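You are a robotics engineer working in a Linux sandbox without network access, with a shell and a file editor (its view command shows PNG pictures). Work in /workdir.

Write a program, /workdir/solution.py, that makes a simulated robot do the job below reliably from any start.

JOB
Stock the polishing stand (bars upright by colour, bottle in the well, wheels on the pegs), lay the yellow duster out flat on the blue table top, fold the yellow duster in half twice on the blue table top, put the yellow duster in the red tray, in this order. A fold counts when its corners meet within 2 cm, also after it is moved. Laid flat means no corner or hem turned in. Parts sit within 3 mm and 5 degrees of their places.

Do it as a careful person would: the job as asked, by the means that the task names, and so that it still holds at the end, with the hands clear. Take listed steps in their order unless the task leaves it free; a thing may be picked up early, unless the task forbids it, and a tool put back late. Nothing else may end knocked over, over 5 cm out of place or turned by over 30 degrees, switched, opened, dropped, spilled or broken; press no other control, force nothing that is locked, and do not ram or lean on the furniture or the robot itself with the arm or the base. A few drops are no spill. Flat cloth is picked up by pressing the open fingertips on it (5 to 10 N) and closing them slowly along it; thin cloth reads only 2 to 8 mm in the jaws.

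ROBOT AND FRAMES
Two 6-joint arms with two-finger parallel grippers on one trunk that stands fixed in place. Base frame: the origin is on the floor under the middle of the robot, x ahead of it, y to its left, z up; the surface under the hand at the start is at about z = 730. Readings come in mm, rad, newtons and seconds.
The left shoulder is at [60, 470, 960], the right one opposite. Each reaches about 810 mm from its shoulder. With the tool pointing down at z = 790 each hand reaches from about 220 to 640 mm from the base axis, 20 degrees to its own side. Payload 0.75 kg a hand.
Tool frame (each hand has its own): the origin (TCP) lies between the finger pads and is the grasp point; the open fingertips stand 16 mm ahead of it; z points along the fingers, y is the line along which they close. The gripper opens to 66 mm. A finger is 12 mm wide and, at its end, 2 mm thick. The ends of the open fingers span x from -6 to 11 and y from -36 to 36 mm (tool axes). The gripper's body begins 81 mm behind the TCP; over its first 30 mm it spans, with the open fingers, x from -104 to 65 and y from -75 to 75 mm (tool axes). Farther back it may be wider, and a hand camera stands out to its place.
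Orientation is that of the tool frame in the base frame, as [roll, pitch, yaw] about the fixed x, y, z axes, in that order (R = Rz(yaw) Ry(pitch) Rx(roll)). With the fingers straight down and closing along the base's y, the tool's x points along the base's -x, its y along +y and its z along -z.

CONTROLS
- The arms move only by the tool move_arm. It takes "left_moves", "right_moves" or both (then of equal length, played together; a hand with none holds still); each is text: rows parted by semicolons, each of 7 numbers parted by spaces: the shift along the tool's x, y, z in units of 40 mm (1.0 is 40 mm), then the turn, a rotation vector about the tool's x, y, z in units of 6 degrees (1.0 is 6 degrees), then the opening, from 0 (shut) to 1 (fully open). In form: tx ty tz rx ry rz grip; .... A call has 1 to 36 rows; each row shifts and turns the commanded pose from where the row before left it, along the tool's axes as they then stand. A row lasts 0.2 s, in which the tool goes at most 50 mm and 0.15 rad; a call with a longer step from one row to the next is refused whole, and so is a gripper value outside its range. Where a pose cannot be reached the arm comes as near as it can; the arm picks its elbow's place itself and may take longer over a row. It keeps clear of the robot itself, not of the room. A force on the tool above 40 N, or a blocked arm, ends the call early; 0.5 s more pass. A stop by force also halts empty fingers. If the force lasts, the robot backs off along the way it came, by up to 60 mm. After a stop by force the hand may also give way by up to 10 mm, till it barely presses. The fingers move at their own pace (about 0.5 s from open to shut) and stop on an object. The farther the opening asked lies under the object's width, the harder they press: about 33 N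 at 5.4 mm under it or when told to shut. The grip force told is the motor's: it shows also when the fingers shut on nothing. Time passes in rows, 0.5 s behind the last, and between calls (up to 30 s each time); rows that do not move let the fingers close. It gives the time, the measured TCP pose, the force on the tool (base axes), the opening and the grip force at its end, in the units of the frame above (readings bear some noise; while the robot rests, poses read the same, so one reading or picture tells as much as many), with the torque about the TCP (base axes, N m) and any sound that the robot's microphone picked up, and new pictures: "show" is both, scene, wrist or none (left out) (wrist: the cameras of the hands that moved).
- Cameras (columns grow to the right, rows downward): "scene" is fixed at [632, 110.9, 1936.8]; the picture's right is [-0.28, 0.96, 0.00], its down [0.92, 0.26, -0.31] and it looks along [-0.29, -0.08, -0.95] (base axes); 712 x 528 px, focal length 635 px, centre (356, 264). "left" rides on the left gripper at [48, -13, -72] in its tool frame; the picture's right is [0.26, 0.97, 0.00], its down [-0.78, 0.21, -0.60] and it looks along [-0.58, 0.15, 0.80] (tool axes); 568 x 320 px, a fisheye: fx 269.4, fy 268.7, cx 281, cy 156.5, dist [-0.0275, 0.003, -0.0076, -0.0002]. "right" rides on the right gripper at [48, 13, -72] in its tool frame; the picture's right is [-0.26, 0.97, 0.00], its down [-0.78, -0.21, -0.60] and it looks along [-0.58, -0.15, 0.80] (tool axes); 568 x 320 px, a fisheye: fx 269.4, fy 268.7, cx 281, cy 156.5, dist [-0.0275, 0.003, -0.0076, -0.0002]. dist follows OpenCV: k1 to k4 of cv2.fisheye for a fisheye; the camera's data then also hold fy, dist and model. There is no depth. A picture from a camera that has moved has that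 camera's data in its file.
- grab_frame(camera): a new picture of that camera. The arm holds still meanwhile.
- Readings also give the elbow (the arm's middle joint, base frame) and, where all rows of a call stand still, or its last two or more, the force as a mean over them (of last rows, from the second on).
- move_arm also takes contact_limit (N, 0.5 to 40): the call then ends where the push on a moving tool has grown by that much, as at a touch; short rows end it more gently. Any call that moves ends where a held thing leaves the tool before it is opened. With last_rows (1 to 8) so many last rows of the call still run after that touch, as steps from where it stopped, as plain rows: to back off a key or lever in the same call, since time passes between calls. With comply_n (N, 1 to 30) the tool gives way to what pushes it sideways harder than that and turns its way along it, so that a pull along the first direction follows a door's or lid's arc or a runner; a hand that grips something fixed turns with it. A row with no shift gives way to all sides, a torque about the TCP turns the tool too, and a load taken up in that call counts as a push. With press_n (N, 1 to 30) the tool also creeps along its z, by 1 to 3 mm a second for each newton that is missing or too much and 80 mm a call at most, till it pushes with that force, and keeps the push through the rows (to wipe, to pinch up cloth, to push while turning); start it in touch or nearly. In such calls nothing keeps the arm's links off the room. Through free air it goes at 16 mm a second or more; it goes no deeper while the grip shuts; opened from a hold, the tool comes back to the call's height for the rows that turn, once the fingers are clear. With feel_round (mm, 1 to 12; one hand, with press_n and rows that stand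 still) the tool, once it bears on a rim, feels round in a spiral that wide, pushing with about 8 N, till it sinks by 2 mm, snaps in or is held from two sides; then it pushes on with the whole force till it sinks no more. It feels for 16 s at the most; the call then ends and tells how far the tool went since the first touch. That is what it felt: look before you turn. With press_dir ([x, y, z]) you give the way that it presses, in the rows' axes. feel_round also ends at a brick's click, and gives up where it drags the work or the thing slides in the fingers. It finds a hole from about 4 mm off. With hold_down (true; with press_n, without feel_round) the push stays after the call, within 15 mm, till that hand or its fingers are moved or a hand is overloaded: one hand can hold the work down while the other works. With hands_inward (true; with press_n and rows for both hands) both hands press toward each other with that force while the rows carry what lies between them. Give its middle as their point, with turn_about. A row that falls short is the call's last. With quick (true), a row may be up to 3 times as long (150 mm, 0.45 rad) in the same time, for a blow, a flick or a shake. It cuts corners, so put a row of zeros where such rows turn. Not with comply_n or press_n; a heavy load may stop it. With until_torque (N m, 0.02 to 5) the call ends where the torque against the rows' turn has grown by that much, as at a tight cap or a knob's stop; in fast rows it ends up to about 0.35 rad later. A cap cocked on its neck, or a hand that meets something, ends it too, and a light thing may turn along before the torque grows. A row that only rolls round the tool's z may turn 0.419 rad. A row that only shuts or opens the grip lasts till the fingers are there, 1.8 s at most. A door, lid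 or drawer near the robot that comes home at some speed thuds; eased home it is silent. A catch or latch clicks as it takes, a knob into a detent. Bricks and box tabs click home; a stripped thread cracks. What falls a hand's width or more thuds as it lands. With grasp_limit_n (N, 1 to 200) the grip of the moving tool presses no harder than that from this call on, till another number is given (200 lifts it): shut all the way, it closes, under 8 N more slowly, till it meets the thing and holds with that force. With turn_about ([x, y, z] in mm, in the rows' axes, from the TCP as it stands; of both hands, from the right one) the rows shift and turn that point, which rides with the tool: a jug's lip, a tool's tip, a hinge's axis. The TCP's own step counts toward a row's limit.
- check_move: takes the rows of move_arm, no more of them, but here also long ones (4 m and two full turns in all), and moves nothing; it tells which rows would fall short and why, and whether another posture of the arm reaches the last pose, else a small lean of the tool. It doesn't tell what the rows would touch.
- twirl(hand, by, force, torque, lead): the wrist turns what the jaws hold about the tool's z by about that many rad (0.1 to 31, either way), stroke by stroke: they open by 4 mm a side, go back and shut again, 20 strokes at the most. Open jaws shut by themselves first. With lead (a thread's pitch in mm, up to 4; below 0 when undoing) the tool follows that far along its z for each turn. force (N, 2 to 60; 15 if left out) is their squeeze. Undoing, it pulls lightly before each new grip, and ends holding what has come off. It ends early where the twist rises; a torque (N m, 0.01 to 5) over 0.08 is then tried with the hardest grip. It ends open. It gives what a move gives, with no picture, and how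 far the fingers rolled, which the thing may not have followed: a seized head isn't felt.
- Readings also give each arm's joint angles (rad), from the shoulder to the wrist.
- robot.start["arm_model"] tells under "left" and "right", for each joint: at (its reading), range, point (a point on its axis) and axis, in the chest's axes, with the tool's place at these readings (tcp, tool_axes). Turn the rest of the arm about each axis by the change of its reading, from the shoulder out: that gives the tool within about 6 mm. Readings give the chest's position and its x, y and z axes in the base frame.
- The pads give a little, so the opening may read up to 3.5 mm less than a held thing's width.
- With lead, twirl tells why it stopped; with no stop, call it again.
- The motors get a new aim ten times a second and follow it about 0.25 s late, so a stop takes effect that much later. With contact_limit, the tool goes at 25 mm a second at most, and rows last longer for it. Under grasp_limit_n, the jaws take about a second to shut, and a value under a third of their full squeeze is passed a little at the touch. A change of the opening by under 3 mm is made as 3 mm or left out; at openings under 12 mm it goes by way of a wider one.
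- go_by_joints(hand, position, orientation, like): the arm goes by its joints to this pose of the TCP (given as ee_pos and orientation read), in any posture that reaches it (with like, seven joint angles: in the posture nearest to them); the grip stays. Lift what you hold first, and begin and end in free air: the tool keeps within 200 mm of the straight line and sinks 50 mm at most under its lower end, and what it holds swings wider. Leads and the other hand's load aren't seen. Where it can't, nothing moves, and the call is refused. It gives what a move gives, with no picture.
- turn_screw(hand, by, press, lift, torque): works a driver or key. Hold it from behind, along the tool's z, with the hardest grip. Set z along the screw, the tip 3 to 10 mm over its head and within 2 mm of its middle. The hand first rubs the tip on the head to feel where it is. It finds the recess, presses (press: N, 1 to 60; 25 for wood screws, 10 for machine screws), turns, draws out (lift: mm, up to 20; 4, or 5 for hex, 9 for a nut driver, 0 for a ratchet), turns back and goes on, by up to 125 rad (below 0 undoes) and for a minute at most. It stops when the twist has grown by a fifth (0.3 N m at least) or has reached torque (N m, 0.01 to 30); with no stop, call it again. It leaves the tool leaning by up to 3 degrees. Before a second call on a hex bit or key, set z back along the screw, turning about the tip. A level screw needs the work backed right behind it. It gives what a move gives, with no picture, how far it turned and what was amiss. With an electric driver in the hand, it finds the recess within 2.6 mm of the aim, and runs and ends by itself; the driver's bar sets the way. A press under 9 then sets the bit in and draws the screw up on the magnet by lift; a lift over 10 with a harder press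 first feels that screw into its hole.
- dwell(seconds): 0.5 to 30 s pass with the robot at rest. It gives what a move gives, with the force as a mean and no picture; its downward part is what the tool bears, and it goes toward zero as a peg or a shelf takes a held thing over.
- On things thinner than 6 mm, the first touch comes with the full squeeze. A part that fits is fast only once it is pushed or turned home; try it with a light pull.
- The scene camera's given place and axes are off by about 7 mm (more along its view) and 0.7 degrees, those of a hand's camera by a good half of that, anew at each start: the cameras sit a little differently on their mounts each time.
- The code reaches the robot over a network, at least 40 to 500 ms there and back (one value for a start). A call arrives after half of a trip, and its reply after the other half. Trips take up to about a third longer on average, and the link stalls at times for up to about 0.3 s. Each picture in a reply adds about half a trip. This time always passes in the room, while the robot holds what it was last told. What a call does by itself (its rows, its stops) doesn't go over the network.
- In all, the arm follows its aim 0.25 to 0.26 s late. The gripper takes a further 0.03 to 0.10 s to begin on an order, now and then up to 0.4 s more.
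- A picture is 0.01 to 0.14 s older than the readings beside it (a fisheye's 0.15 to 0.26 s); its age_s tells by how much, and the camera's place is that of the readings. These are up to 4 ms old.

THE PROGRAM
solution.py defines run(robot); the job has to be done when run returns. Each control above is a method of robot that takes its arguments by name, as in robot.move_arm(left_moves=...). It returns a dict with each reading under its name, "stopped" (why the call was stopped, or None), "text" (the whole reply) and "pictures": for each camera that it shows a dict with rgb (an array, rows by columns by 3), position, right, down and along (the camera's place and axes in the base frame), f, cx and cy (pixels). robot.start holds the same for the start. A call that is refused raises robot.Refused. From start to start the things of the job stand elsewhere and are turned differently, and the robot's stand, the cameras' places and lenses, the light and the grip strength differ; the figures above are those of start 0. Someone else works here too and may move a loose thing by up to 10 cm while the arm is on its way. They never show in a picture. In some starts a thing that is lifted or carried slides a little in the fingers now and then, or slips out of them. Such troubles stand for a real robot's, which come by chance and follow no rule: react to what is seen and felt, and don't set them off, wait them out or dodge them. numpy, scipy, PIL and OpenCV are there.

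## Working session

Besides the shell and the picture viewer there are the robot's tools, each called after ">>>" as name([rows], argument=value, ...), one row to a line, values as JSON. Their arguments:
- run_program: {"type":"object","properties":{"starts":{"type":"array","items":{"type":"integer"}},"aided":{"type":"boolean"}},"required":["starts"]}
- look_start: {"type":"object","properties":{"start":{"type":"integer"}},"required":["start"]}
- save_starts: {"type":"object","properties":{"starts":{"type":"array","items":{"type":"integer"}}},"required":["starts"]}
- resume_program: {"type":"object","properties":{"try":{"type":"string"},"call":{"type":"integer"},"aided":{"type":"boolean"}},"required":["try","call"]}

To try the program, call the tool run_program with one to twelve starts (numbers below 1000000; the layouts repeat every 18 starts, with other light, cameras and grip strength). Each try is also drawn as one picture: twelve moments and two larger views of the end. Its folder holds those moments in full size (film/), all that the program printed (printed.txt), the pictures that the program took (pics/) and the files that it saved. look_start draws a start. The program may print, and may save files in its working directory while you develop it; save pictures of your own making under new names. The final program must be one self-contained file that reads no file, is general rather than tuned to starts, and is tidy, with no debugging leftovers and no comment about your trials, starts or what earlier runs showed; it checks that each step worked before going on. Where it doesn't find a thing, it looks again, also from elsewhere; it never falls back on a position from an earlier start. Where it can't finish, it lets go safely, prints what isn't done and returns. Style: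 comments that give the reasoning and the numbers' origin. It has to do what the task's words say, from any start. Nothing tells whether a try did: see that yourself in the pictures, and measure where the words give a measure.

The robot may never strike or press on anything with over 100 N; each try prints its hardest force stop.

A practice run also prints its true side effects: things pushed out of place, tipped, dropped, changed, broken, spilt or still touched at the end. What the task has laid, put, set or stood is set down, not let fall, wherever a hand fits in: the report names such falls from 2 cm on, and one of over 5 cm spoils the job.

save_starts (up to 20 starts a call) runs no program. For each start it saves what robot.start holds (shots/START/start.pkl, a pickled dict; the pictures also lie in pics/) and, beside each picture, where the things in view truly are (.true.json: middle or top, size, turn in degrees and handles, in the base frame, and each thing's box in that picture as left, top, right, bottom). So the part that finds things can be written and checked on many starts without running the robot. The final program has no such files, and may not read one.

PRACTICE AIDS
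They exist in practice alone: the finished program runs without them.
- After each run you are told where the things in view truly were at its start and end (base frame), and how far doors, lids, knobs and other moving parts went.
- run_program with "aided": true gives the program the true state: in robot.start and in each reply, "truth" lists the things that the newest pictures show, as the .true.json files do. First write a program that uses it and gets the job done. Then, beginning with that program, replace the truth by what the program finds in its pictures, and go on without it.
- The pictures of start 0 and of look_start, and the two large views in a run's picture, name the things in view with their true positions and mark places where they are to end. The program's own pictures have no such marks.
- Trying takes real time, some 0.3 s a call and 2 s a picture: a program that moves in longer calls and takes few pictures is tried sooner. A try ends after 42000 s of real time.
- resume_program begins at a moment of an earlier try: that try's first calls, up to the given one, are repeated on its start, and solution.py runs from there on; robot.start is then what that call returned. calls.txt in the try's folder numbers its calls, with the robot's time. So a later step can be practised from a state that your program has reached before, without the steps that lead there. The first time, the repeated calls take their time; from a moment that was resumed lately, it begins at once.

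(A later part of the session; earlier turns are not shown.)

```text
truly, at the end (base frame, mm): compound bar middle [512.0, -143.0, 774.0], turned -91.0 degrees; compound bar middle [512.0, -203.0, 774.0], turned -90.0 degrees; compound bar middle [512.0, -262.0, 774.0], turned -89.0 degrees; felt wheel middle [450.0, -230.0, 747.0], turned -18.0 degrees; felt wheel middle [449.0, -146.0, 747.0], turned 93.0 degrees; felt wheel middle [450.0, -314.0, 747.0], turned 118.0 degrees; polish bottle middle [510.0, -330.0, 778.0], turned 84.0 degrees; yellow duster middle [400.0, 382.0, 738.0], its own corners [[471.0, 310.0, 735.0], [468.0, 307.0, 741.0], [470.0, 316.0, 742.0], [469.0, 316.0, 735.0]], 26% lying open; blue table top top [442.0, 80.0, 730.0], turned 90.0 degrees; red tray top [400.0, 377.0, 734.0], turned 90.0 degrees; brown spares box left lid wing middle [282.0, -685.0, 731.0], turned to 0.0 degrees (shut 90.0, open 0.0); brown spares box lid flap middle [378.0, -587.0, 731.0], turned to 0.0 degrees (shut 90.0, open 0.0); brown spares box lid middle [378.0, -688.0, 731.0], turned to 0.0 degrees (shut 90.0, open 0.0); white tray middle [142.0, 682.0, 740.0], turned 0.0 degrees; brown spares box left back ear middle [272.0, -795.0, 731.0], turned to 0.0 degrees (shut 90.0, open 0.0); brown spares box back wall middle [378.0, -795.0, 731.0], turned to -0.0 degrees (shut 90.0, open 0.0)
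truly, parts that move: brown spares box left lid wing turns from 90 (shut) to 0 (open) degrees: 0 at the start, 0 to 0 on the way, 0 at the end; brown spares box lid turns from 90 (shut) to 0 (open) degrees: 0 at the start, 0 to 0 on the way, 0 at the end; brown spares box lid flap turns from 90 (shut) to 0 (open) degrees: 0 at the start, 0 to 0 on the way, 0 at the end; brown spares box left back ear turns from 90 (shut) to 0 (open) degrees: 0 at the start, 0 to 0 on the way, 0 at the end; brown spares box back wall turns from 90 (shut) to 0 (open) degrees: -0 at the start, -0 to -0 on the way, -0 at the end; brown spares box right lid wing turns from 90 (shut) to 0 (open) degrees: 0 at the start, 0 to 0 on the way, 0 at the end; brown spares box right back ear turns from 90 (shut) to 0 (open) degrees: 0 at the start, 0 to 0 on the way, 0 at the end; brown spares box left side turns from 90 (shut) to 0 (open) degrees: 0 at the start, 0 to 0 on the way, 0 at the end
The duster came out untidy, and is spread anew.
The duster came out untidy, and is spread anew.

start 233: the program ran to its end; ended at 2255 s after 850 calls; force stops 1, the hardest at 49 N; side effects: none; picture: runs/172_start233/film.png
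truly, at the start (base frame, mm): compound bar middle [407.0, -51.0, 766.0], turned -80.0 degrees; compound bar middle [421.0, -119.0, 766.0], turned -76.0 degrees; compound bar middle [377.0, 6.0, 766.0], turned -104.0 degrees; felt wheel middle [392.0, 130.0, 739.0], turned 67.0 degrees; felt wheel middle [311.0, -42.0, 739.0], turned -116.0 degrees; felt wheel middle [343.0, -187.0, 739.0], turned 129.0 degrees; polish bottle middle [435.0, -208.0, 770.0], turned -18.0 degrees; yellow duster middle [508.0, 230.0, 747.0], its own corners [[535.0, 212.0, 731.0], [530.0, 92.0, 731.0], [436.0, 222.0, 767.0], [556.0, 347.0, 731.0]], 30% lying open; blue table top top [492.0, 230.0, 730.0], turned 90.0 degrees; red tray top [450.0, 525.0, 734.0], turned 90.0 degrees
truly, at the end (base frame, mm): compound bar middle [562.0, 9.0, 774.0], turned 90.0 degrees; compound bar middle [561.0, -52.0, 774.0], turned -91.0 degrees; compound bar middle [563.0, -112.0, 774.0], turned -90.0 degrees; felt wheel middle [500.0, -79.0, 747.0], turned 27.0 degrees; felt wheel middle [500.0, 4.0, 747.0], turned -74.0 degrees; felt wheel middle [500.0, -163.0, 747.0], turned 106.0 degrees; polish bottle middle [560.0, -179.0, 778.0], turned -14.0 degrees; yellow duster middle [423.0, 183.0, 736.0], its own corners [[283.0, 282.0, 731.0], [282.0, 79.0, 734.0], [553.0, 126.0, 733.0], [534.0, 283.0, 731.0]], 73% lying open; blue table top top [492.0, 230.0, 730.0], turned 90.0 degrees; red tray top [450.0, 525.0, 734.0], turned 90.0 degrees; brown spares box left back ear middle [322.0, -645.0, 731.0], turned to 0.0 degrees (shut 90.0, open 0.0); brown spares box left lid wing middle [332.0, -535.0, 731.0], turned to 0.0 degrees (shut 90.0, open 0.0); brown spares box left side middle [322.0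, -757.0, 731.0], turned to 0.0 degrees (shut 90.0, open 0.0); brown spares box back wall middle [428.0, -645.0, 731.0], turned to -0.0 degrees (shut 90.0, open 0.0); brown spares box lid middle [428.0, -538.0, 731.0], turned to 0.0 degrees (shut 90.0, open 0.0); white tray middle [192.0, 832.0, 740.0], turned 0.0 degrees
truly, parts that move: brown spares box left back ear turns from 90 (shut) to 0 (open) degrees: 0 at the start, 0 to 0 on the way, 0 at the end; brown spares box left lid wing turns from 90 (shut) to 0 (open) degrees: 0 at the start, 0 to 0 on the way, 0 at the end; brown spares box left side turns from 90 (shut) to 0 (open) degrees: 0 at the start, 0 to 0 on the way, 0 at the end; brown spares box back wall turns from 90 (shut) to 0 (open) degrees: -0 at the start, -0 to -0 on the way, -0 at the end; brown spares box lid turns from 90 (shut) to 0 (open) degrees: 0 at the start, 0 to 0 on the way, 0 at the end; brown spares box lid flap turns from 90 (shut) to 0 (open) degrees: 0 at the start, 0 to 0 on the way, 0 at the end; brown spares box right lid wing turns from 90 (shut) to 0 (open) degrees: 0 at the start, 0 to 0 on the way, 0 at the end; brown spares box front wall turns from 90 (shut) to 0 (open) degrees: -0 at the start, -0 to -0 on the way, -0 at the end
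The duster came out untidy, and is spread anew.

start 234: the program ran to its end; ended at 2120 s after 793 calls; force stops 0; side effects: none; picture: runs/172_start234/film.png
truly, at the start (base frame, mm): compound bar middle [380.0, -221.0, 766.0], turned -118.0 degrees; compound bar middle [386.0, -277.0, 766.0], turned 44.0 degrees; compound bar middle [316.0, 28.0, 766.0], turned 109.0 degrees; felt wheel middle [332.0, -69.0, 739.0], turned 58.0 degrees; felt wheel middle [305.0, -216.0, 739.0], turned 76.0 degrees; felt wheel middle [303.0, -331.0, 739.0], turned 110.0 degrees; polish bottle middle [433.0, -381.0, 770.0], turned -48.0 degrees; yellow duster middle [505.0, 97.0, 750.0], its own corners [[527.0, 59.0, 731.0], [508.0, -37.0, 733.0], [458.0, 104.0, 799.0], [561.0, 197.0, 731.0]], 30% lying open; blue table top top [493.0, 80.0, 730.0], turned 90.0 degrees; red tray top [450.0, 375.0, 734.0], turned 90.0 degrees; red tray middle [450.0, 375.0, 742.0], turned -90.0 degrees
truly, at the end (base frame, mm): compound bar middle [563.0, -141.0, 774.0], turned 90.0 degrees; compound bar middle [562.0, -203.0, 774.0], turned 90.0 degrees; compound bar middle [561.0, -262.0, 774.0], turned 90.0 degrees; felt wheel middle [499.0, -230.0, 747.0], turned 11.0 degrees; felt wheel middle [500.0, -146.0, 747.0], turned 39.0 degrees; felt wheel middle [501.0, -314.0, 747.0], turned 98.0 degrees; polish bottle middle [561.0, -330.0, 778.0], turned -2.0 degrees; yellow duster middle [391.0, 50.0, 734.0], its own corners [[532.0, 188.0, 746.0], [318.0, 184.0, 731.0], [324.0, -57.0, 731.0], [505.0, -84.0, 741.0]], 83% lying open; blue table top top [493.0, 80.0, 730.0], turned 90.0 degrees; red tray top [450.0, 375.0, 734.0], turned 90.0 degrees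; brown spares box left lid wing middle [332.0, -685.0, 731.0], turned to 0.0 degrees (shut 90.0, open 0.0); white tray middle [192.0, 682.0, 740.0], turned 0.0 degrees; brown spares box lid flap middle [428.0, -587.0, 731.0], turned to 0.0 degrees (shut 90.0, open 0.0); brown spares box lid middle [428.0, -688.0, 731.0], turned to 0.0 degrees (shut 90.0, open 0.0); brown spares box left back ear middle [322.0, -795.0, 731.0], turned to 0.0 degrees (shut 90.0, open 0.0); clothes brush middle [202.0, 870.0, 778.0], turned 14.0 degrees
truly, parts that move: brown spares box left lid wing turns from 90 (shut) to 0 (open) degrees: 0 at the start, 0 to 0 on the way, 0 at the end; brown spares box lid flap turns from 90 (shut) to 0 (open) degrees: 0 at the start, 0 to 0 on the way, 0 at the end; brown spares box lid turns from 90 (shut) to 0 (open) degrees: 0 at the start, 0 to 0 on the way, 0 at the end; brown spares box left back ear turns from 90 (shut) to 0 (open) degrees: 0 at the start, 0 to 0 on the way, 0 at the end; brown spares box right lid wing turns from 90 (shut) to 0 (open) degrees: 0 at the start, 0 to 0 on the way, 0 at the end; brown spares box back wall turns from 90 (shut) to 0 (open) degrees: -0 at the start, -0 to -0 on the way, -0 at the end
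The duster came out untidy, and is spread anew.
The duster came out untidy, and is spread anew.

start 235: the program ran to its end; ended at 1961 s after 697 calls; force stops 0; side effects: none; picture: runs/172_start235/film.png
truly, at the start (base frame, mm): compound bar middle [346.0, -251.0, 766.0], turned -25.0 degrees; compound bar middle [393.0, -380.0, 766.0], turned -12.0 degrees; compound bar middle [450.0, -95.0, 766.0], turned 85.0 degrees; felt wheel middle [331.0, -138.0, 739.0], turned 109.0 degrees; felt wheel middle [270.0, -233.0, 739.0], turned -90.0 degrees; felt wheel middle [272.0, -318.0, 739.0], turned 6.0 degrees; polish bottle middle [460.0, -449.0, 770.0], turned 62.0 degrees; yellow duster middle [494.0, 43.0, 746.0], its own corners [[521.0, 18.0, 731.0], [486.0, -81.0, 769.0], [434.0, 42.0, 763.0], [547.0, 149.0, 731.0]], 29% lying open; blue table top top [442.0, 30.0, 730.0], turned 90.0 degrees; red tray top [400.0, 325.0, 734.0], turned 90.0 degrees
truly, at the end (base frame, mm): compound bar middle [511.0, -193.0, 774.0], turned -90.0 degrees; compound bar middle [512.0, -252.0, 774.0], turned 89.0 degrees; compound bar middle [512.0, -312.0, 774.0], turned 91.0 degrees; felt wheel middle [450.0, -196.0, 747.0], turned 67.0 degrees; felt wheel middle [450.0, -364.0, 747.0], turned -85.0 degrees; felt wheel middle [451.0, -280.0, 747.0], turned 4.0 degrees; polish bottle middle [511.0, -380.0, 778.0], turned 107.0 degrees; yellow duster middle [393.0, 24.0, 732.0], its own corners [[252.0, -125.0, 736.0], [256.0, 151.0, 731.0], [527.0, 177.0, 745.0], [526.0, -103.0, 731.0]], 98% lying open; blue table top top [442.0, 30.0, 730.0], turned 90.0 degrees; red tray top [400.0, 325.0, 734.0], turned 90.0 degrees; brown spares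 box left lid wing middle [282.0, -735.0, 731.0], turned to 0.0 degrees (shut 90.0, open 0.0); brown spares box lid flap middle [378.0, -636.0, 731.0], turned to 0.0 degrees (shut 90.0, open 0.0); white tray middle [142.0, 632.0, 740.0], turned 0.0 degrees; brown spares box lid middle [378.0, -738.0, 731.0], turned to 0.0 degrees (shut 90.0, open 0.0); clothes brush middle [152.0, 820.0, 778.0], turned 14.0 degrees; folded blue shorts middle [180.0, 845.0, 754.0], turned 1.0 degrees
truly, parts that move: brown spares box left lid wing turns from 90 (shut) to 0 (open) degrees: 0 at the start, 0 to 0 on the way, 0 at the end; brown spares box lid flap turns from 90 (shut) to 0 (open) degrees: 0 at the start, 0 to 0 on the way, 0 at the end; brown spares box lid turns from 90 (shut) to 0 (open) degrees: 0 at the start, 0 to 0 on the way, 0 at the end; brown spares box right lid wing turns from 90 (shut) to 0 (open) degrees: 0 at the start, 0 to 0 on the way, 0 at the end; brown spares box back wall turns from 90 (shut) to 0 (open) degrees: -0 at the start, -0 to -0 on the way, -0 at the end; brown spares box right back ear turns from 90 (shut) to 0 (open) degrees: 0 at the start, 0 to 0 on the way, 0 at the end
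The duster came out untidy, and is spread anew.

start 236: the program ran to its end; ended at 2226 s after 758 calls; force stops 0; side effects: none; picture: runs/172_start236/film.png
truly, at the start (base frame, mm): compound bar middle [365.0, -97.0, 766.0], turned -58.0 degrees; compound bar middle [350.0, -277.0, 766.0], turned -146.0 degrees; compound bar middle [358.0, 100.0, 766.0], turned -93.0 degrees; felt wheel middle [356.0, 11.0, 739.0], turned 157.0 degrees; felt wheel middle [262.0, -129.0, 739.0], turned -120.0 degrees; felt wheel middle [262.0, -318.0, 739.0], turned -33.0 degrees; polish bottle middle [355.0, -344.0, 770.0], turned -60.0 degrees; yellow duster middle [482.0, 165.0, 745.0], its own corners [[507.0, 137.0, 731.0], [481.0, 27.0, 754.0], [413.0, 162.0, 759.0], [507.0, 285.0, 731.0]], 32% lying open; blue table top top [442.0, 130.0, 730.0], turned 90.0 degrees; red tray top [400.0, 425.0, 734.0], turned 90.0 degrees; red tray middle [400.0, 425.0, 742.0], turned -90.0 degrees
truly, at the end (base frame, mm): compound bar middle [513.0, -92.0, 774.0], turned -90.0 degrees; compound bar middle [513.0, -151.0, 774.0], turned -90.0 degrees; compound bar middle [512.0, -212.0, 774.0], turned -90.0 degrees; felt wheel middle [450.0, -264.0, 747.0], turned 134.0 degrees; felt wheel middle [450.0, -96.0, 747.0], turned 31.0 degrees; felt wheel middle [450.0, -180.0, 747.0], turned -45.0 degrees; polish bottle middle [509.0, -281.0, 778.0], turned -21.0 degrees; yellow duster middle [410.0, 133.0, 732.0], its own corners [[266.0, -13.0, 740.0], [278.0, 250.0, 731.0], [550.0, 283.0, 740.0], [529.0, 19.0, 731.0]], 96% lying open; blue table top top [442.0, 130.0, 730.0], turned 90.0 degrees; red tray top [400.0, 426.0, 734.0], turned 90.0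 degrees; brown spares box left lid wing middle [282.0, -635.0, 731.0], turned to 0.0 degrees (shut 90.0, open 0.0); brown spares box lid middle [378.0, -638.0, 731.0], turned to 0.0 degrees (shut 90.0, open 0.0); brown spares box left back ear middle [272.0, -745.0, 731.0], turned to 0.0 degrees (shut 90.0, open 0.0); brown spares box lid flap middle [378.0, -537.0, 731.0], turned to 0.0 degrees (shut 90.0, open 0.0); brown spares box back wall middle [378.0, -745.0, 731.0], turned to -0.0 degrees (shut 90.0, open 0.0); white tray middle [142.0, 732.0, 740.0], turned 0.0 degrees
truly, parts that move: brown spares box left lid wing turns from 90 (shut) to 0 (open) degrees: 0 at the start, 0 to 0 on the way, 0 at the end; brown spares box lid turns from 90 (shut) to 0 (open) degrees: 0 at the start, 0 to 0 on the way, 0 at the end; brown spares box left back ear turns from 90 (shut) to 0 (open) degrees: 0 at the start, 0 to 0 on the way, 0 at the end; brown spares box lid flap turns from 90 (shut) to 0 (open) degrees: 0 at the start, 0 to 0 on the way, 0 at the end; brown spares box back wall turns from 90 (shut) to 0 (open) degrees: -0 at the start, -0 to -0 on the way, -0 at the end; brown spares box right lid wing turns from 90 (shut) to 0 (open) degrees: 0 at the start, 0 to 0 on the way, 0 at the end
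The duster came out untidy, and is spread anew.
The duster came out untidy, and is spread anew.

start 237: the program ran to its end; ended at 2516 s after 1006 calls; force stops 0; side effects: none; picture: runs/172_start237/film.png
truly, at the start (base frame, mm): compound bar middle [408.0, 40.0, 766.0], turned 84.0 degrees; compound bar middle [397.0, -142.0, 766.0], turned -137.0 degrees; compound bar middle [400.0, 148.0, 766.0], turned -72.0 degrees; felt wheel middle [334.0, 77.0, 739.0], turned -100.0 degrees; felt wheel middle [392.0, -36.0, 739.0], turned 82.0 degrees; felt wheel middle [315.0, -138.0, 739.0], turned 66.0 degrees; polish bottle middle [335.0, -211.0, 770.0], turned -3.0 degrees; yellow duster middle [527.0, 267.0, 745.0], its own corners [[549.0, 229.0, 731.0], [515.0, 124.0, 733.0], [478.0, 260.0, 764.0], [602.0, 371.0, 731.0]], 30% lying open; blue table top top [492.0, 230.0, 730.0], turned 90.0 degrees; red tray top [450.0, 525.0, 734.0], turned 90.0 degrees; red tray middle [450.0, 525.0, 742.0], turned -90.0 degrees
truly, at the end (base frame, mm): compound bar middle [562.0, 9.0, 774.0], turned 91.0 degrees; compound bar middle [563.0, -52.0, 774.0], turned -89.0 degrees; compound bar middle [562.0, -111.0, 774.0], turned -90.0 degrees; felt wheel middle [500.0, -163.0, 747.0], turned -138.0 degrees; felt wheel middle [500.0, -80.0, 747.0], turned 49.0 degrees; felt wheel middle [500.0, 4.0, 747.0], turned 112.0 degrees; polish bottle middle [560.0, -179.0, 778.0], turned -7.0 degrees; yellow duster middle [400.0, 302.0, 738.0], its own corners [[462.0, 150.0, 749.0], [463.0, 172.0, 731.0], [465.0, 442.0, 762.0], [463.0, 414.0, 773.0]], 49% lying open; blue table top top [492.0, 230.0, 730.0], turned 90.0 degrees; red tray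 top [450.0, 525.0, 734.0], turned 90.0 degrees; brown spares box left back ear middle [322.0, -645.0, 731.0], turned to 0.0 degrees (shut 90.0, open 0.0); brown spares box left lid wing middle [332.0, -535.0, 731.0], turned to 0.0 degrees (shut 90.0, open 0.0); brown spares box left side middle [322.0, -757.0, 731.0], turned to 0.0 degrees (shut 90.0, open 0.0); brown spares box back wall middle [428.0, -645.0, 731.0], turned to -0.0 degrees (shut 90.0, open 0.0); red tray middle [450.0, 525.0, 742.0], turned -90.0 degrees; brown spares box lid middle [428.0, -538.0, 731.0], turned to 0.0 degrees (shut 90.0, open 0.0)
truly, parts that move: brown spares box left back ear turns from 90 (shut) to 0 (open) degrees: 0 at the start, 0 to 0 on the way, 0 at the end; brown spares box left lid wing turns from 90 (shut) to 0 (open) degrees: 0 at the start, 0 to 0 on the way, 0 at the end; brown spares box left side turns from 90 (shut) to 0 (open) degrees: 0 at the start, 0 to 0 on the way, 0 at the end; brown spares box back wall turns from 90 (shut) to 0 (open) degrees: -0 at the start, -0 to -0 on the way, -0 at the end; brown spares box lid turns from 90 (shut) to 0 (open) degrees: 0 at the start, 0 to 0 on the way, 0 at the end; brown spares box lid flap turns from 90 (shut) to 0 (open) degrees: 0 at the start, 0 to 0 on the way, 0 at the end; brown spares box right lid wing turns from 90 (shut) to 0 (open) degrees: 0 at the start, 0 to 0 on the way, 0 at the end; brown spares box left front ear turns from 90 (shut) to 0 (open) degrees: -0 at the start, -0 to -0 on the way, -0 at the end
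The duster came out untidy, and is spread anew.
The duster came out untidy, and is spread anew.
The duster came out untidy, and is spread anew.
The duster came out untidy, and is spread anew.
The duster came out untidy, and is spread anew.
The duster came out untidy, and is spread anew.
The duster came out untidy, and is spread anew.
The duster came out untidy, and is spread anew.
The duster came out untidy, and is spread anew.
The duster came out untidy, and is spread anew.

start 238: the program ran to its end; ended at 2176 s after 769 calls; force stops 1, the hardest at 40 N; side effects: none; picture: runs/172_start238/film.png
truly, at the start (base frame, mm): compound bar middle [313.0, -194.0, 766.0], turned -53.0 degrees; compound bar middle [411.0, -243.0, 766.0], turned 65.0 degrees; compound bar middle [345.0, 22.0, 766.0], turned -35.0 degrees; felt wheel middle [321.0, -43.0, 739.0], turned -92.0 degrees; felt wheel middle [394.0, -142.0, 739.0], turned 127.0 degrees; felt wheel middle [308.0, -267.0, 739.0], turned -152.0 degrees; polish bottle middle [435.0, -299.0, 770.0], turned -135.0 degrees; yellow duster middle [404.0, 155.0, 745.0], its own corners [[432.0, 129.0, 731.0], [417.0, 13.0, 736.0], [339.0, 176.0, 763.0], [452.0, 263.0, 731.0]], 30% lying open; blue table top top [493.0, 130.0, 730.0], turned 90.0 degrees; red tray top [450.0, 425.0, 734.0], turned 90.0 degrees
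truly, at the end (base frame, mm): compound bar middle [562.0, -91.0, 774.0], turned 91.0 degrees; compound bar middle [562.0, -151.0, 774.0], turned -90.0 degrees; compound bar middle [562.0, -212.0, 774.0], turned -90.0 degrees; felt wheel middle [501.0, -180.0, 747.0], turned -142.0 degrees; felt wheel middle [500.0, -96.0, 747.0], turned 94.0 degrees; felt wheel middle [500.0, -264.0, 747.0], turned -171.0 degrees; polish bottle middle [559.0, -280.0, 778.0], turned -97.0 degrees; yellow duster middle [346.0, 105.0, 736.0], its own corners [[278.0, 266.0, 731.0], [265.0, -5.0, 737.0], [267.0, 10.0, 736.0], [390.0, 73.0, 731.0]], 46% lying open; blue table top top [493.0, 130.0, 730.0], turned 90.0 degrees; red tray top [450.0, 427.0, 734.0], turned 90.0 degrees; brown spares box left lid wing middle [332.0, -635.0, 731.0], turned to 0.0 degrees (shut 90.0, open 0.0); white tray middle [192.0, 732.0, 740.0], turned 0.0 degrees; brown spares box left back ear middle [322.0, -745.0, 731.0], turned to 0.0 degrees (shut 90.0, open 0.0); brown spares box lid middle [428.0, -638.0, 731.0], turned to 0.0 degrees (shut 90.0, open 0.0); brown spares box lid flap middle [428.0, -537.0, 731.0], turned to 0.0 degrees (shut 90.0, open 0.0); brown spares box back wall middle [428.0, -745.0, 731.0], turned to -0.0 degrees (shut 90.0, open 0.0)
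truly, parts that move: brown spares box left lid wing turns from 90 (shut) to 0 (open) degrees: 0 at the start, 0 to 0 on the way, 0 at the end; brown spares box left back ear turns from 90 (shut) to 0 (open) degrees: 0 at the start, 0 to 0 on the way, 0 at the end; brown spares box lid turns from 90 (shut) to 0 (open) degrees: 0 at the start, 0 to 0 on the way, 0 at the end; brown spares box lid flap turns from 90 (shut) to 0 (open) degrees: 0 at the start, 0 to 0 on the way, 0 at the end; brown spares box back wall turns from 90 (shut) to 0 (open) degrees: -0 at the start, -0 to -0 on the way, -0 at the end; brown spares box right lid wing turns from 90 (shut) to 0 (open) degrees: 0 at the start, 0 to 0 on the way, 0 at the end; brown spares box left side turns from 90 (shut) to 0 (open) degrees: 0 at the start, 0 to 0 on the way, 0 at the end
The duster came out untidy, and is spread anew.
The duster came out untidy, and is spread anew.
The duster came out untidy, and is spread anew.
The duster came out untidy, and is spread anew.

start 239: the program ran to its end; ended at 2342 s after 824 calls; force stops 0; side effects: none; picture: runs/172_start239/film.png
truly, at the start (base frame, mm): compound bar middle [318.0, -245.0, 766.0], turned -79.0 degrees; compound bar middle [332.0, -351.0, 766.0], turned 146.0 degrees; compound bar middle [345.0, -90.0, 766.0], turned 83.0 degrees; felt wheel middle [267.0, -38.0, 739.0], turned -105.0 degrees; felt wheel middle [268.0, -180.0, 739.0], turned -95.0 degrees; felt wheel middle [254.0, -360.0, 739.0], turned 106.0 degrees; polish bottle middle [379.0, -293.0, 770.0], turned -7.0 degrees; yellow duster middle [478.0, 50.0, 744.0], its own corners [[484.0, 11.0, 731.0], [457.0, -85.0, 732.0], [430.0, 81.0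, 763.0], [550.0, 176.0, 731.0]], 30% lying open; blue table top top [442.0, 30.0, 730.0], turned 90.0 degrees; red tray top [400.0, 325.0, 734.0], turned 90.0 degrees; red tray middle [400.0, 325.0, 742.0], turned -90.0 degrees
truly, at the end (base frame, mm): compound bar middle [512.0, -192.0, 774.0], turned -91.0 degrees; compound bar middle [513.0, -252.0, 774.0], turned -90.0 degrees; compound bar middle [513.0, -312.0, 774.0], turned 90.0 degrees; felt wheel middle [450.0, -280.0, 747.0], turned -98.0 degrees; felt wheel middle [450.0, -364.0, 747.0], turned -87.0 degrees; felt wheel middle [450.0, -196.0, 747.0], turned 91.0 degrees; polish bottle middle [511.0, -379.0, 778.0], turned 32.0 degrees; yellow duster middle [403.0, 327.0, 740.0], its own corners [[470.0, 246.0, 745.0], [450.0, 274.0, 739.0], [461.0, 280.0, 740.0], [469.0, 252.0, 741.0]], 27% lying open; blue table top top [442.0, 30.0, 730.0], turned 90.0 degrees; red tray top [400.0, 325.0, 734.0], turned 90.0 degrees; brown spares box left lid wing middle [282.0, -735.0, 731.0], turned to 0.0 degrees (shut 90.0, open 0.0); brown spares box lid flap middle [378.0, -636.0, 731.0], turned to 0.0 degrees (shut 90.0, open 0.0); white tray middle [142.0, 632.0, 740.0], turned 0.0 degrees; brown spares box lid middle [378.0, -738.0, 731.0], turned to 0.0 degrees (shut 90.0, open 0.0); clothes brush middle [152.0, 820.0, 778.0], turned 14.0 degrees; brown spares box left back ear middle [272.0, -845.0, 731.0], turned to 0.0 degrees (shut 90.0, open 0.0)
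truly, parts that move: brown spares box left lid wing turns from 90 (shut) to 0 (open) degrees: 0 at the start, 0 to 0 on the way, 0 at the end; brown spares box lid flap turns from 90 (shut) to 0 (open) degrees: 0 at the start, 0 to 0 on the way, 0 at the end; brown spares box lid turns from 90 (shut) to 0 (open) degrees: 0 at the start, 0 to 0 on the way, 0 at the end; brown spares box left back ear turns from 90 (shut) to 0 (open) degrees: 0 at the start, 0 to 0 on the way, 0 at the end; brown spares box right lid wing turns from 90 (shut) to 0 (open) degrees: 0 at the start, 0 to 0 on the way, 0 at the end; brown spares box left side turns from 90 (shut) to 0 (open) degrees: 0 at the start, 0 to 0 on the way, 0 at the end; brown spares box back wall turns from 90 (shut) to 0 (open) degrees: -0 at the start, -0 to -0 on the way, -0 at the end; brown spares box right back ear turns from 90 (shut) to 0 (open) degrees: 0 at the start, 0 to 0 on the way, 0 at the end
The duster came out untidy, and is spread anew.
The duster came out untidy, and is spread anew.
The duster came out untidy, and is spread anew.
The duster came out untidy, and is spread anew.

start 241: the program ran to its end; ended at 2244 s after 786 calls; force stops 0; side effects: none; picture: runs/172_start241/film.png
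truly, at the start (base frame, mm): compound bar middle [200.0, -67.0, 766.0], turned -53.0 degrees; compound bar middle [324.0, -287.0, 766.0], turned -116.0 degrees; compound bar middle [327.0, -80.0, 766.0], turned -99.0 degrees; felt wheel middle [246.0, 30.0, 739.0], turned -53.0 degrees; felt wheel middle [318.0, -196.0, 739.0], turned 88.0 degrees; felt wheel middle [236.0, -333.0, 739.0], turned 119.0 degrees; polish bottle middle [335.0, -372.0, 770.0], turned 44.0 degrees; yellow duster middle [428.0, 96.0, 746.0], its own corners [[445.0, 62.0, 731.0], [417.0, -46.0, 733.0], [407.0, 166.0, 766.0], [493.0, 189.0, 731.0]], 31% lying open; blue table top top [393.0, 80.0, 730.0], turned 90.0 degrees; red tray top [350.0, 375.0, 734.0], turned 90.0 degrees; brown spares box lid flap middle [328.0, -587.0, 731.0], turned to 0.0 degrees (shut 90.0, open 0.0); red tray middle [350.0, 375.0, 742.0], turned -90.0 degrees; brown spares box right lid wing middle [424.0, -685.0, 731.0], turned to 0.0 degrees (shut 90.0, open 0.0); brown spares box lid middle [328.0, -688.0, 731.0], turned to 0.0 degrees (shut 90.0, open 0.0); brown spares box left lid wing middle [232.0, -685.0, 731.0], turned to 0.0 degrees (shut 90.0, open 0.0); brown spares box right back ear middle [434.0, -795.0, 731.0], turned to 0.0 degrees (shut 90.0, open 0.0)
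truly, at the end (base frame, mm): compound bar middle [462.0, -142.0, 774.0], turned -89.0 degrees; compound bar middle [462.0, -202.0, 774.0], turned -89.0 degrees; compound bar middle [462.0, -262.0, 774.0], turned -90.0 degrees; felt wheel middle [401.0, -230.0, 747.0], turned -54.0 degrees; felt wheel middle [400.0, -145.0, 747.0], turned 56.0 degrees; felt wheel middle [400.0, -314.0, 747.0], turned -100.0 degrees; polish bottle middle [461.0, -330.0, 778.0], turned 71.0 degrees; yellow duster middle [396.0, 71.0, 733.0], its own corners [[542.0, -75.0, 731.0], [533.0, 214.0, 731.0], [259.0, 217.0, 733.0], [280.0, -52.0, 731.0]], 94% lying open; blue table top top [393.0, 80.0, 730.0], turned 90.0 degrees; red tray top [350.0, 375.0, 734.0], turned 90.0 degrees; brown spares box lid flap middle [328.0, -587.0, 731.0], turned to 0.0 degrees (shut 90.0, open 0.0); brown spares box left lid wing middle [232.0, -685.0, 731.0], turned to 0.0 degrees (shut 90.0, open 0.0); brown spares box lid middle [328.0, -688.0, 731.0], turned to 0.0 degrees (shut 90.0, open 0.0); brown spares box right lid wing middle [424.0, -685.0, 731.0], turned to 0.0 degrees (shut 90.0, open 0.0); brown spares box back wall middle [328.0, -795.0, 731.0], turned to -0.0 degrees (shut 90.0, open 0.0); white tray middle [92.0, 682.0, 740.0], turned 0.0 degrees
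truly, parts that move: brown spares box lid flap turns from 90 (shut) to 0 (open) degrees: 0 at the start, 0 to 0 on the way, 0 at the end; brown spares box right lid wing turns from 90 (shut) to 0 (open) degrees: 0 at the start, 0 to 0 on the way, 0 at the end; brown spares box lid turns from 90 (shut) to 0 (open) degrees: 0 at the start, 0 to 0 on the way, 0 at the end; brown spares box left lid wing turns from 90 (shut) to 0 (open) degrees: 0 at the start, 0 to 0 on the way, 0 at the end; brown spares box right back ear turns from 90 (shut) to 0 (open) degrees: 0 at the start, 0 to 0 on the way, 0 at the end; brown spares box left back ear turns from 90 (shut) to 0 (open) degrees: 0 at the start, 0 to 0 on the way, 0 at the end; brown spares box back wall turns from 90 (shut) to 0 (open) degrees: -0 at the start, -0 to -0 on the way, -0 at the end
The duster came out untidy, and is spread anew.
The duster came out untidy, and is spread anew.
The duster came out untidy, and is spread anew.
```

```bash
cd /workdir; python3 dev/seq.py 172 | cut -c1-330; cd dev; python3 t127.py 172 | sort | cut -c1-190; grep -l "Error" ../runs/172_*/out.txt
```

```text
229 31T59L101 FLAT!94L!49T57W82L96S101I101L!27T35T36T38T31T36T34T33T27T28T48T43R42R42T33T32T45R45T34T50T44T42T39T33T34T34T35T46T47
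230 29T45T43T40T41T45T55T47T36T42T47T49T36R37T69W100I100S101 FLAT24W!26W27T40W!35T44W!45W66L92I92L!93I94L94I94O!35I35T40T29T53R48T45
231 30T54W80L100S101 FLAT!!!50W!50W83F100I100S101 FLATL94I94L100I100S102 FLAT92F99I99S101 FLAT!!
232 32T41W53W82L!80W!31T40T55L59W!59T40W65L99I99S102 FLAT!!90F77L100S101 FLAT!!90F81L100I100 FLAT!!
233 28T68W79F68R68L99I101 FLAT55F70R71I71W98I99F74R74I75L99I99O61I61L99I101S101L98I98O!63I62W75F62R65I64L98I99L96I97O61T42W34T45T48W74
234 29T73L97I96L100S102 FLAT!!99S101 FLAT!!87W99I99L97I97O57I57L97I98L99I99S101O60L98I98L92I92O49I49W!49T46T47F32I34W!35W84
235 29T40W58L93I93L91F99I100S101 FLAT!23T34T44W44W49R50R48W60W!59T55T30T27T27W36T50T46T47T44T34T40T53W76L97I98S100 FLAT
236 30T47W91F64L95L93I96F65I65L100I100S102 FLAT!!!!100I100S102 FLAT21T35W61R50R49W57W64R65W88I91F63I63W93I94F64I63L97
237 30T67R65L100 FLAT!!49W48R48W73F65R64L96I96S101 FLATL98I99S102 FLAT!!92L98S101 FLAT!!!!99S101 FLAT!!!!99S101 FLAT!!!!99S101 FLAT!!!!99S101 FLAT!!!!100S101 FLAT!!!!100S101 FLAT!!!!100S101 FLAT
238 29T!31W42F91L99S100 FLAT92L98S100 FLAT!!!96I97F89I89L100I101 FLAT86F99I99S102 FLAT!!45
239 29T59T46W85I85L99S101 FLAT!!!22T31T42W58L99S100 FLAT!!94L99S100 FLAT!!!54R51W86F72I72L99I99L96I95O56I56L99S101 FLAT!!
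241 30T40T37W63L94I98S101 FLAT48T50T52T45W66L97S100 FLAT45T44T50T39R41W!40R41W95I96F79L96I96S99 FLAT79L76F84I84W96
172_229 #0 s+1 ty0 z   1,  1,  6,  1 w  3.20 3.50| R   4, -1,  1 L   0, -3, 14
172_230 #0 s+1 ty0 z   1,  1,  9,  6 w  3.10 3.10| R   4, -7,  3 L  -1, -4, 20 | 16/16    2, -4,  1  -14, -6,  3   -3, -3, 14
172_231 #0 s+1 ty1 z   1, 14,  2,  1 w  3.50 2.30| R   4,  0, 13 L   9,  5,  5 | 27/27    8, -2,  2   -2,-27,  0   -9,-11,  3
172_231 #2 s+1 ty0 z   1,  2,  8,  2 w  3.50 2.90| R   8,  1,  2 L  -6,-16, 23
172_231 #3 s+1 ty0 z   2,  5,  3,  6 w  2.30 4.10| R  10, -2,  4 L   2, -2,  0 | 11/8    6, -1,  4    0, -7,  9    1, -2, 10 | 8/6
172_232 #0 s+1 ty0 z   2,  2, 16,  1 w  3.90 3.40| R   2, -5,  3 L  -3,-16,  1 | 56/56    1, -5,  5  -53, 10,  1   -5, -1,  4
172_232 #1 s+1 ty0 z   4,  1, 14,  7 w  3.10 4.20| R  14, -3,  2 L  -3,-15, 16
172_232 #2 s+1 ty0 z  15,  1,  1,  1 w  3.60 3.90| R  22,-14,  0 L   2, -7,  5 | 28/28   22,-16,  0   16,-23,  4   13,-22,  8 | 11/9
172_233 #0 s+1 ty1 z   1,  1,  1,  1 w  3.00 2.00| R -12,  2, -3 L  10, -9, -1 | 15/10   -4, -4,  0   -6, -2, 10  -10, -2, 11
172_234 #0 s+1 ty0 z   1,  1,  1,  1 w  4.20 3.00| R   6,  0,  0 L   2, -1,  3 | 9/9    5,  1,  1   -2, -4,  3   -2,  0,  6
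172_234 #1 s+1 ty0 z   1,  1, 15, 13 w  3.00 4.50| R   4,  0,  2 L   2, -1, 19 | 20/15    4,  0,  1   -8, -8, -1  -10, -5, 14
172_235 #0 s+1 ty0 z   2,  1,  1,  9 w  4.60 2.50| R   9, -2,  1 L  11,  1,  9 | 35/29    9, -4,  2   -1,-29, 19  -14,-21, 22
172_236 #0 s+1 ty0 z  14,  1,  1,  1 w  3.60 4.40| R  22,-16,  0 L   2, -7,  2
172_236 #1 s+1 ty0 z   1,  1, 19,  1 w  2.30 2.30| R   5, -4, -1 L   2,-12, 12 | 28/28    5, -4,  0  -23, -5,  3  -10,  1, 14
172_237 #0 s+1 ty1 z  22,  4,  5,  1 w  4.30 3.10| R  -2,  1,  6 L  13,  2, 10 | 22/18   -2,  2,  2  -13, -7, 11  -18,  1, 12
172_237 #10 s+1 ty0 z  14,  3, 13,  1 w  2.90 4.60| R  -1,-22, 18 L  -2,-28, 11
172_237 #2 s+1 ty0 z  14,  4, 13,  1 w  2.20 1.30| R 261,-22,-11 L 246,-12, 10
172_237 #3 s+1 ty0 z  15,  3, 13,  1 w | R 285,  5,-12 L 271, 15, 12
172_237 #4 s+1 ty0 z  14,  3, 13,  1 w | R 278, 11,-10 L 275, 16, 12
172_237 #5 s+1 ty0 z  14,  3, 13,  1 w | R 282,  8,-11 L 273, 18, 12
172_237 #6 s+1 ty0 z  14,  3, 13,  1 w | R 279,  7,-10 L 276, 15, 12
172_237 #7 s+1 ty0 z  14,  3, 13,  1 w | R 281,  4,-10 L 276, 12, 12
172_237 #8 s+1 ty0 z  14,  3, 13,  1 w | R 281,  2,-11 L 276, 10, 12
172_237 #9 s+1 ty0 z  14,  3, 13,  1 w | R 279,  5,-10 L 278, 11, 12
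172_238 #0 s+1 ty1 z   1,  1,  1,  1 w  2.30 2.00| R  -5, -1,  0 L   9,  0,  2 | 17/13   -2, -1,  1   -9, -9, 12   -8,  2, 13
172_238 #1 s+1 ty0 z   1,  3,  1,  1 w  3.50 2.80| R   6, -4,  7 L  10, -3, -4 | 11/10    4, -3,  3   -1, -4,  5   -6,  0,  6
172_238 #2 s+1 ty0 z   4,  2,  1,  5 w  2.90 3.50| R   7, -1,  4 L  -3,-23,-12
172_238 #3 s+1 ty0 z   1,  7,  1,  3 w  4.20 2.20| R  -4, -2,  3 L   3, -7, -5
172_239 #0 s+1 ty0 z   1,  1,  1,  1 w  3.50 2.90| R   0, -5,  3 L  -3,  1,  1 | 15/9    0, -5,  1    2, -7, 11    7,  0, 13
172_239 #1 s+1 ty0 z  13, 13, 16, 12 w  0.00 5.50| R 245,-27,  0 L 287,-24,  6
172_239 #2 s+1 ty0 z   6, 13, 16,  6 w  5.70 4.20| R  -3, -8, 16 L   0,-19, 19 | 21/12    2, -7,  8  -10, -4,  3   -3, -1, 21
172_239 #3 s+1 ty0 z  12,  1,  1,  1 w  2.20 2.20| R   3,-10,  1 L  -1, -3, -1 | 33/33    2, -8,  1  -26,  9, -1   -3,  7,  3 | 36/35
172_241 #0 s+1 ty1 z   5,  4,  1,  7 w  3.40 5.00| R -31,-18,  4 L   9,-15, -2
172_241 #1 s+1 ty0 z   8,  1,  2,  1 w  2.80 2.30| R   3, -6,  0 L   3, -9,  8
172_241 #2 s+1 ty1 z   7,  1,  1,  1 w  5.30 2.80| R -24,  0,  4 L  13,-11, -8
```

```bash
cd /workdir && for s in 229 231 232 236 237 238 239; do echo "== $s"; grep -E "= (fold|into)|GAP SEEN|VERDICT|UNFOLDED|ONE LAYER|NOT FLAT|POINTED|overhang|grip " runs/172_start$s/out.txt | sed -E 's/^\[([0-9]+) [0-9]+s [0-9]+w\]/\1/; s/\[\[.*\]\] //' | tr '\n' '|' | sed 's/GAP SEEN/G/g; s/|\([0-9]* = fold_first\)/\n\1/g; s/fold_//g' | cut -c1-420 | head -7; echo; done
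```

```text
== 229
234 G 10.56|238 G 2.78|242 VERDICT True|242 overhang 26.13 skew 1.21|245 ONE LAYER 1.80|249 = second top 45 GAP [(28, 24), (4, 4)] [149. 262.] short 5 fill 0.998 1 False|290 UNFOLDED L|

== 231
267 G 5.90|272 G 11.60|275 VERDICT True|275 overhang 25.76 skew 2.18|279 grip 2.30 depth 17.95 last -8|286 = second top 24 GAP [27 27] [149. 156.] short 13 fill 0.964 2 True|288 G 26.26|296 VERDICT False|355 UNFOLDED L|421 POINTED 33.58|424 NOT FLAT AFTER ALL|505 G 35.23|508 VERDICT False|549 UNFOLDED L|613 G 12.29|618 G 2.90|621 VERDICT True|621 overhang 23.61 skew -0.27|625 grip 2.30 depth 15.74 last -8|632 = secon

== 232
409 POINTED 13.11|432 G 14.52|437 G 1.10|440 VERDICT True|440 overhang 19.17 skew 0.80|444 grip 2.20 depth 11.71 last 2|451 = second top 21 GAP [56 56] [147. 146.] short 5 fill 0.997 2 True|453 G 8.57|461 VERDICT True|503 UNFOLDED L|577 G 6.73|582 G 11.34|585 VERDICT True|585 overhang 24.28 skew 5.30|588 ONE LAYER 1.70|592 = second top 30 GAP [(14, 14), (36, 28)] [147. 263.] short 5 fill 0.996 2 False|633 UNFOLDED L|

== 236
357 G 9.38|361 G 4.34|367 VERDICT True|367 overhang 19.54 skew 0.67|374 = second top 39 GAP [(6, 2), (27, 27)] [148. 280.] short 12 fill 0.991 2 False|374 overhang 17.71 skew -3.16|381 = second top 39 GAP [(6, 2), (27, 27)] [148. 280.] short 12 fill 0.990 2 False|381 overhang 17.58 skew -3.15|388 = second top 39 GAP [(6, 2), (27, 27)] [148. 280.] short 11 fill 0.990 2 False|388 overhang 17.74 skew -3.19|395 = second 

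== 237
268 G 1.37|272 G 1.57|277 VERDICT True|277 overhang 26.99 skew 8.40|281 grip 2.50 depth 21.64 last 40|288 = second top 24 GAP [22 18] [148. 148.] short 7 fill 0.994 2 True|290 G 21.40|297 VERDICT False|400 UNFOLDED L|512 POINTED 33.12|515 NOT FLAT AFTER ALL|583 UNFOLDED |652 UNFOLDED |704 UNFOLDED |756 UNFOLDED |808 UNFOLDED |860 UNFOLDED |912 UNFOLDED |964 UNFOLDED |1003 G 35.34|1006 VERDICT False|

== 238
296 G 3.77|300 G 1.51|304 VERDICT True|304 overhang 23.05 skew 6.96|308 grip 2.40 depth 15.80 last 12|315 = second top 22 GAP [17 13] [148. 147.] short 13 fill 0.992 -3 True|317 G 14.95|328 VERDICT True|386 UNFOLDED L|442 G 15.51|445 VERDICT True|445 overhang 23.26 skew 1.17|449 grip 2.30 depth 16.22 last 12|456 = second top 14 GAP [11 10] [147. 149.] short 6 fill 0.998 -1 True|456 VERDICT True|523 UNFOLDED L|638 UNF

== 239
297 G 8.02|302 G 4.11|305 VERDICT True|305 overhang 25.63 skew 0.50|309 grip 2.50 depth 19.38 last -6|316 = second top 20 GAP [15  9] [150. 147.] short 4 fill 0.999 3 True|318 G 9.79|326 VERDICT True|361 UNFOLDED W|470 UNFOLDED |527 G 18.04|532 G 7.94|535 VERDICT True|535 overhang 23.00 skew 4.44|539 grip 2.20 depth 15.56 last -8|546 = second top 22 GAP [21 12] [149. 148.] short 6 fill 0.998 3 True|548 G 14.10|556 VE
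```

```bash
cd /workdir/dev && cat > t151.py <<'EOF'
from off import *
import re,glob,ast,sys
def groups(g='172'):
  for d in sorted(sum((glob.glob("/workdir/runs/%s_*"%x) for x in g.split(",")),[])):
    G=[]
    for l in open(d+'/out.txt'):
        if 'PACKET' in l or 'SIDEVIEW' in l:
            ns,c,out,(h,),sl=[ast.literal_eval(x) for x in re.findall(r'\[[^\]]*\]',l)[1:6]]
            if 'PACKET' in l: G.append(dict(name=d[-3:]+' %d'%ns[0],c=np.array(c),out=np.array(out),h=h,f={}))
            G[-1]['f'][tuple(sl)]=d+'/v%03d.pkl'%ns[0]
    for x in G:
        t=pickle.load(open(next(iter(x['f'].values())),'rb'))['truth']
        if t:
            a=np.array([t for t in t if t['name']=='yellow duster'][0]['own_corners']); a=a[norm(a[:,:2]-x['c'])<120]
            x.update(a=a,g=norm(a[:,None]-a).max(),g2=norm((a[:,None]-a)[...,:2]).max())
        yield x
def crop(v,x,W=300,H=220,s=2):
    im=img(v,s); u=(v.project(at(x['c']-10*x['out'],x['h']))*s).astype(int); x0=np.clip(u[0]-W//2,0,im.shape[1]-W); y0=np.clip(u[1]-H//2,0,im.shape[0]-H)
    return im[y0:y0+H,x0:x0+W]
if __name__=='__main__':
    ims=[];labels=[]
    for x in sorted([x for x in groups() if len(x['a'])==4],key=lambda x:x['g']):
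        for sl in ((0.36,0),(0.2,-1.0),(0.2,-1.8)):
            if sl in x['f']:
                v=load(x['f'][sl]); ims.append(crop(v,x)); labels.append('%s g%d/%d m%d'%(x['name'],x['g'],x['g2'],cloth_in(v,x['h']).corner_gap(x['c'],x['out'])))
            else: ims.append(np.zeros((220,300,3),np.uint8)); labels.append('')
    print(len(ims)//3); show(ims,6,1,labels)
EOF
python3 t151.py
```

```text
16
```

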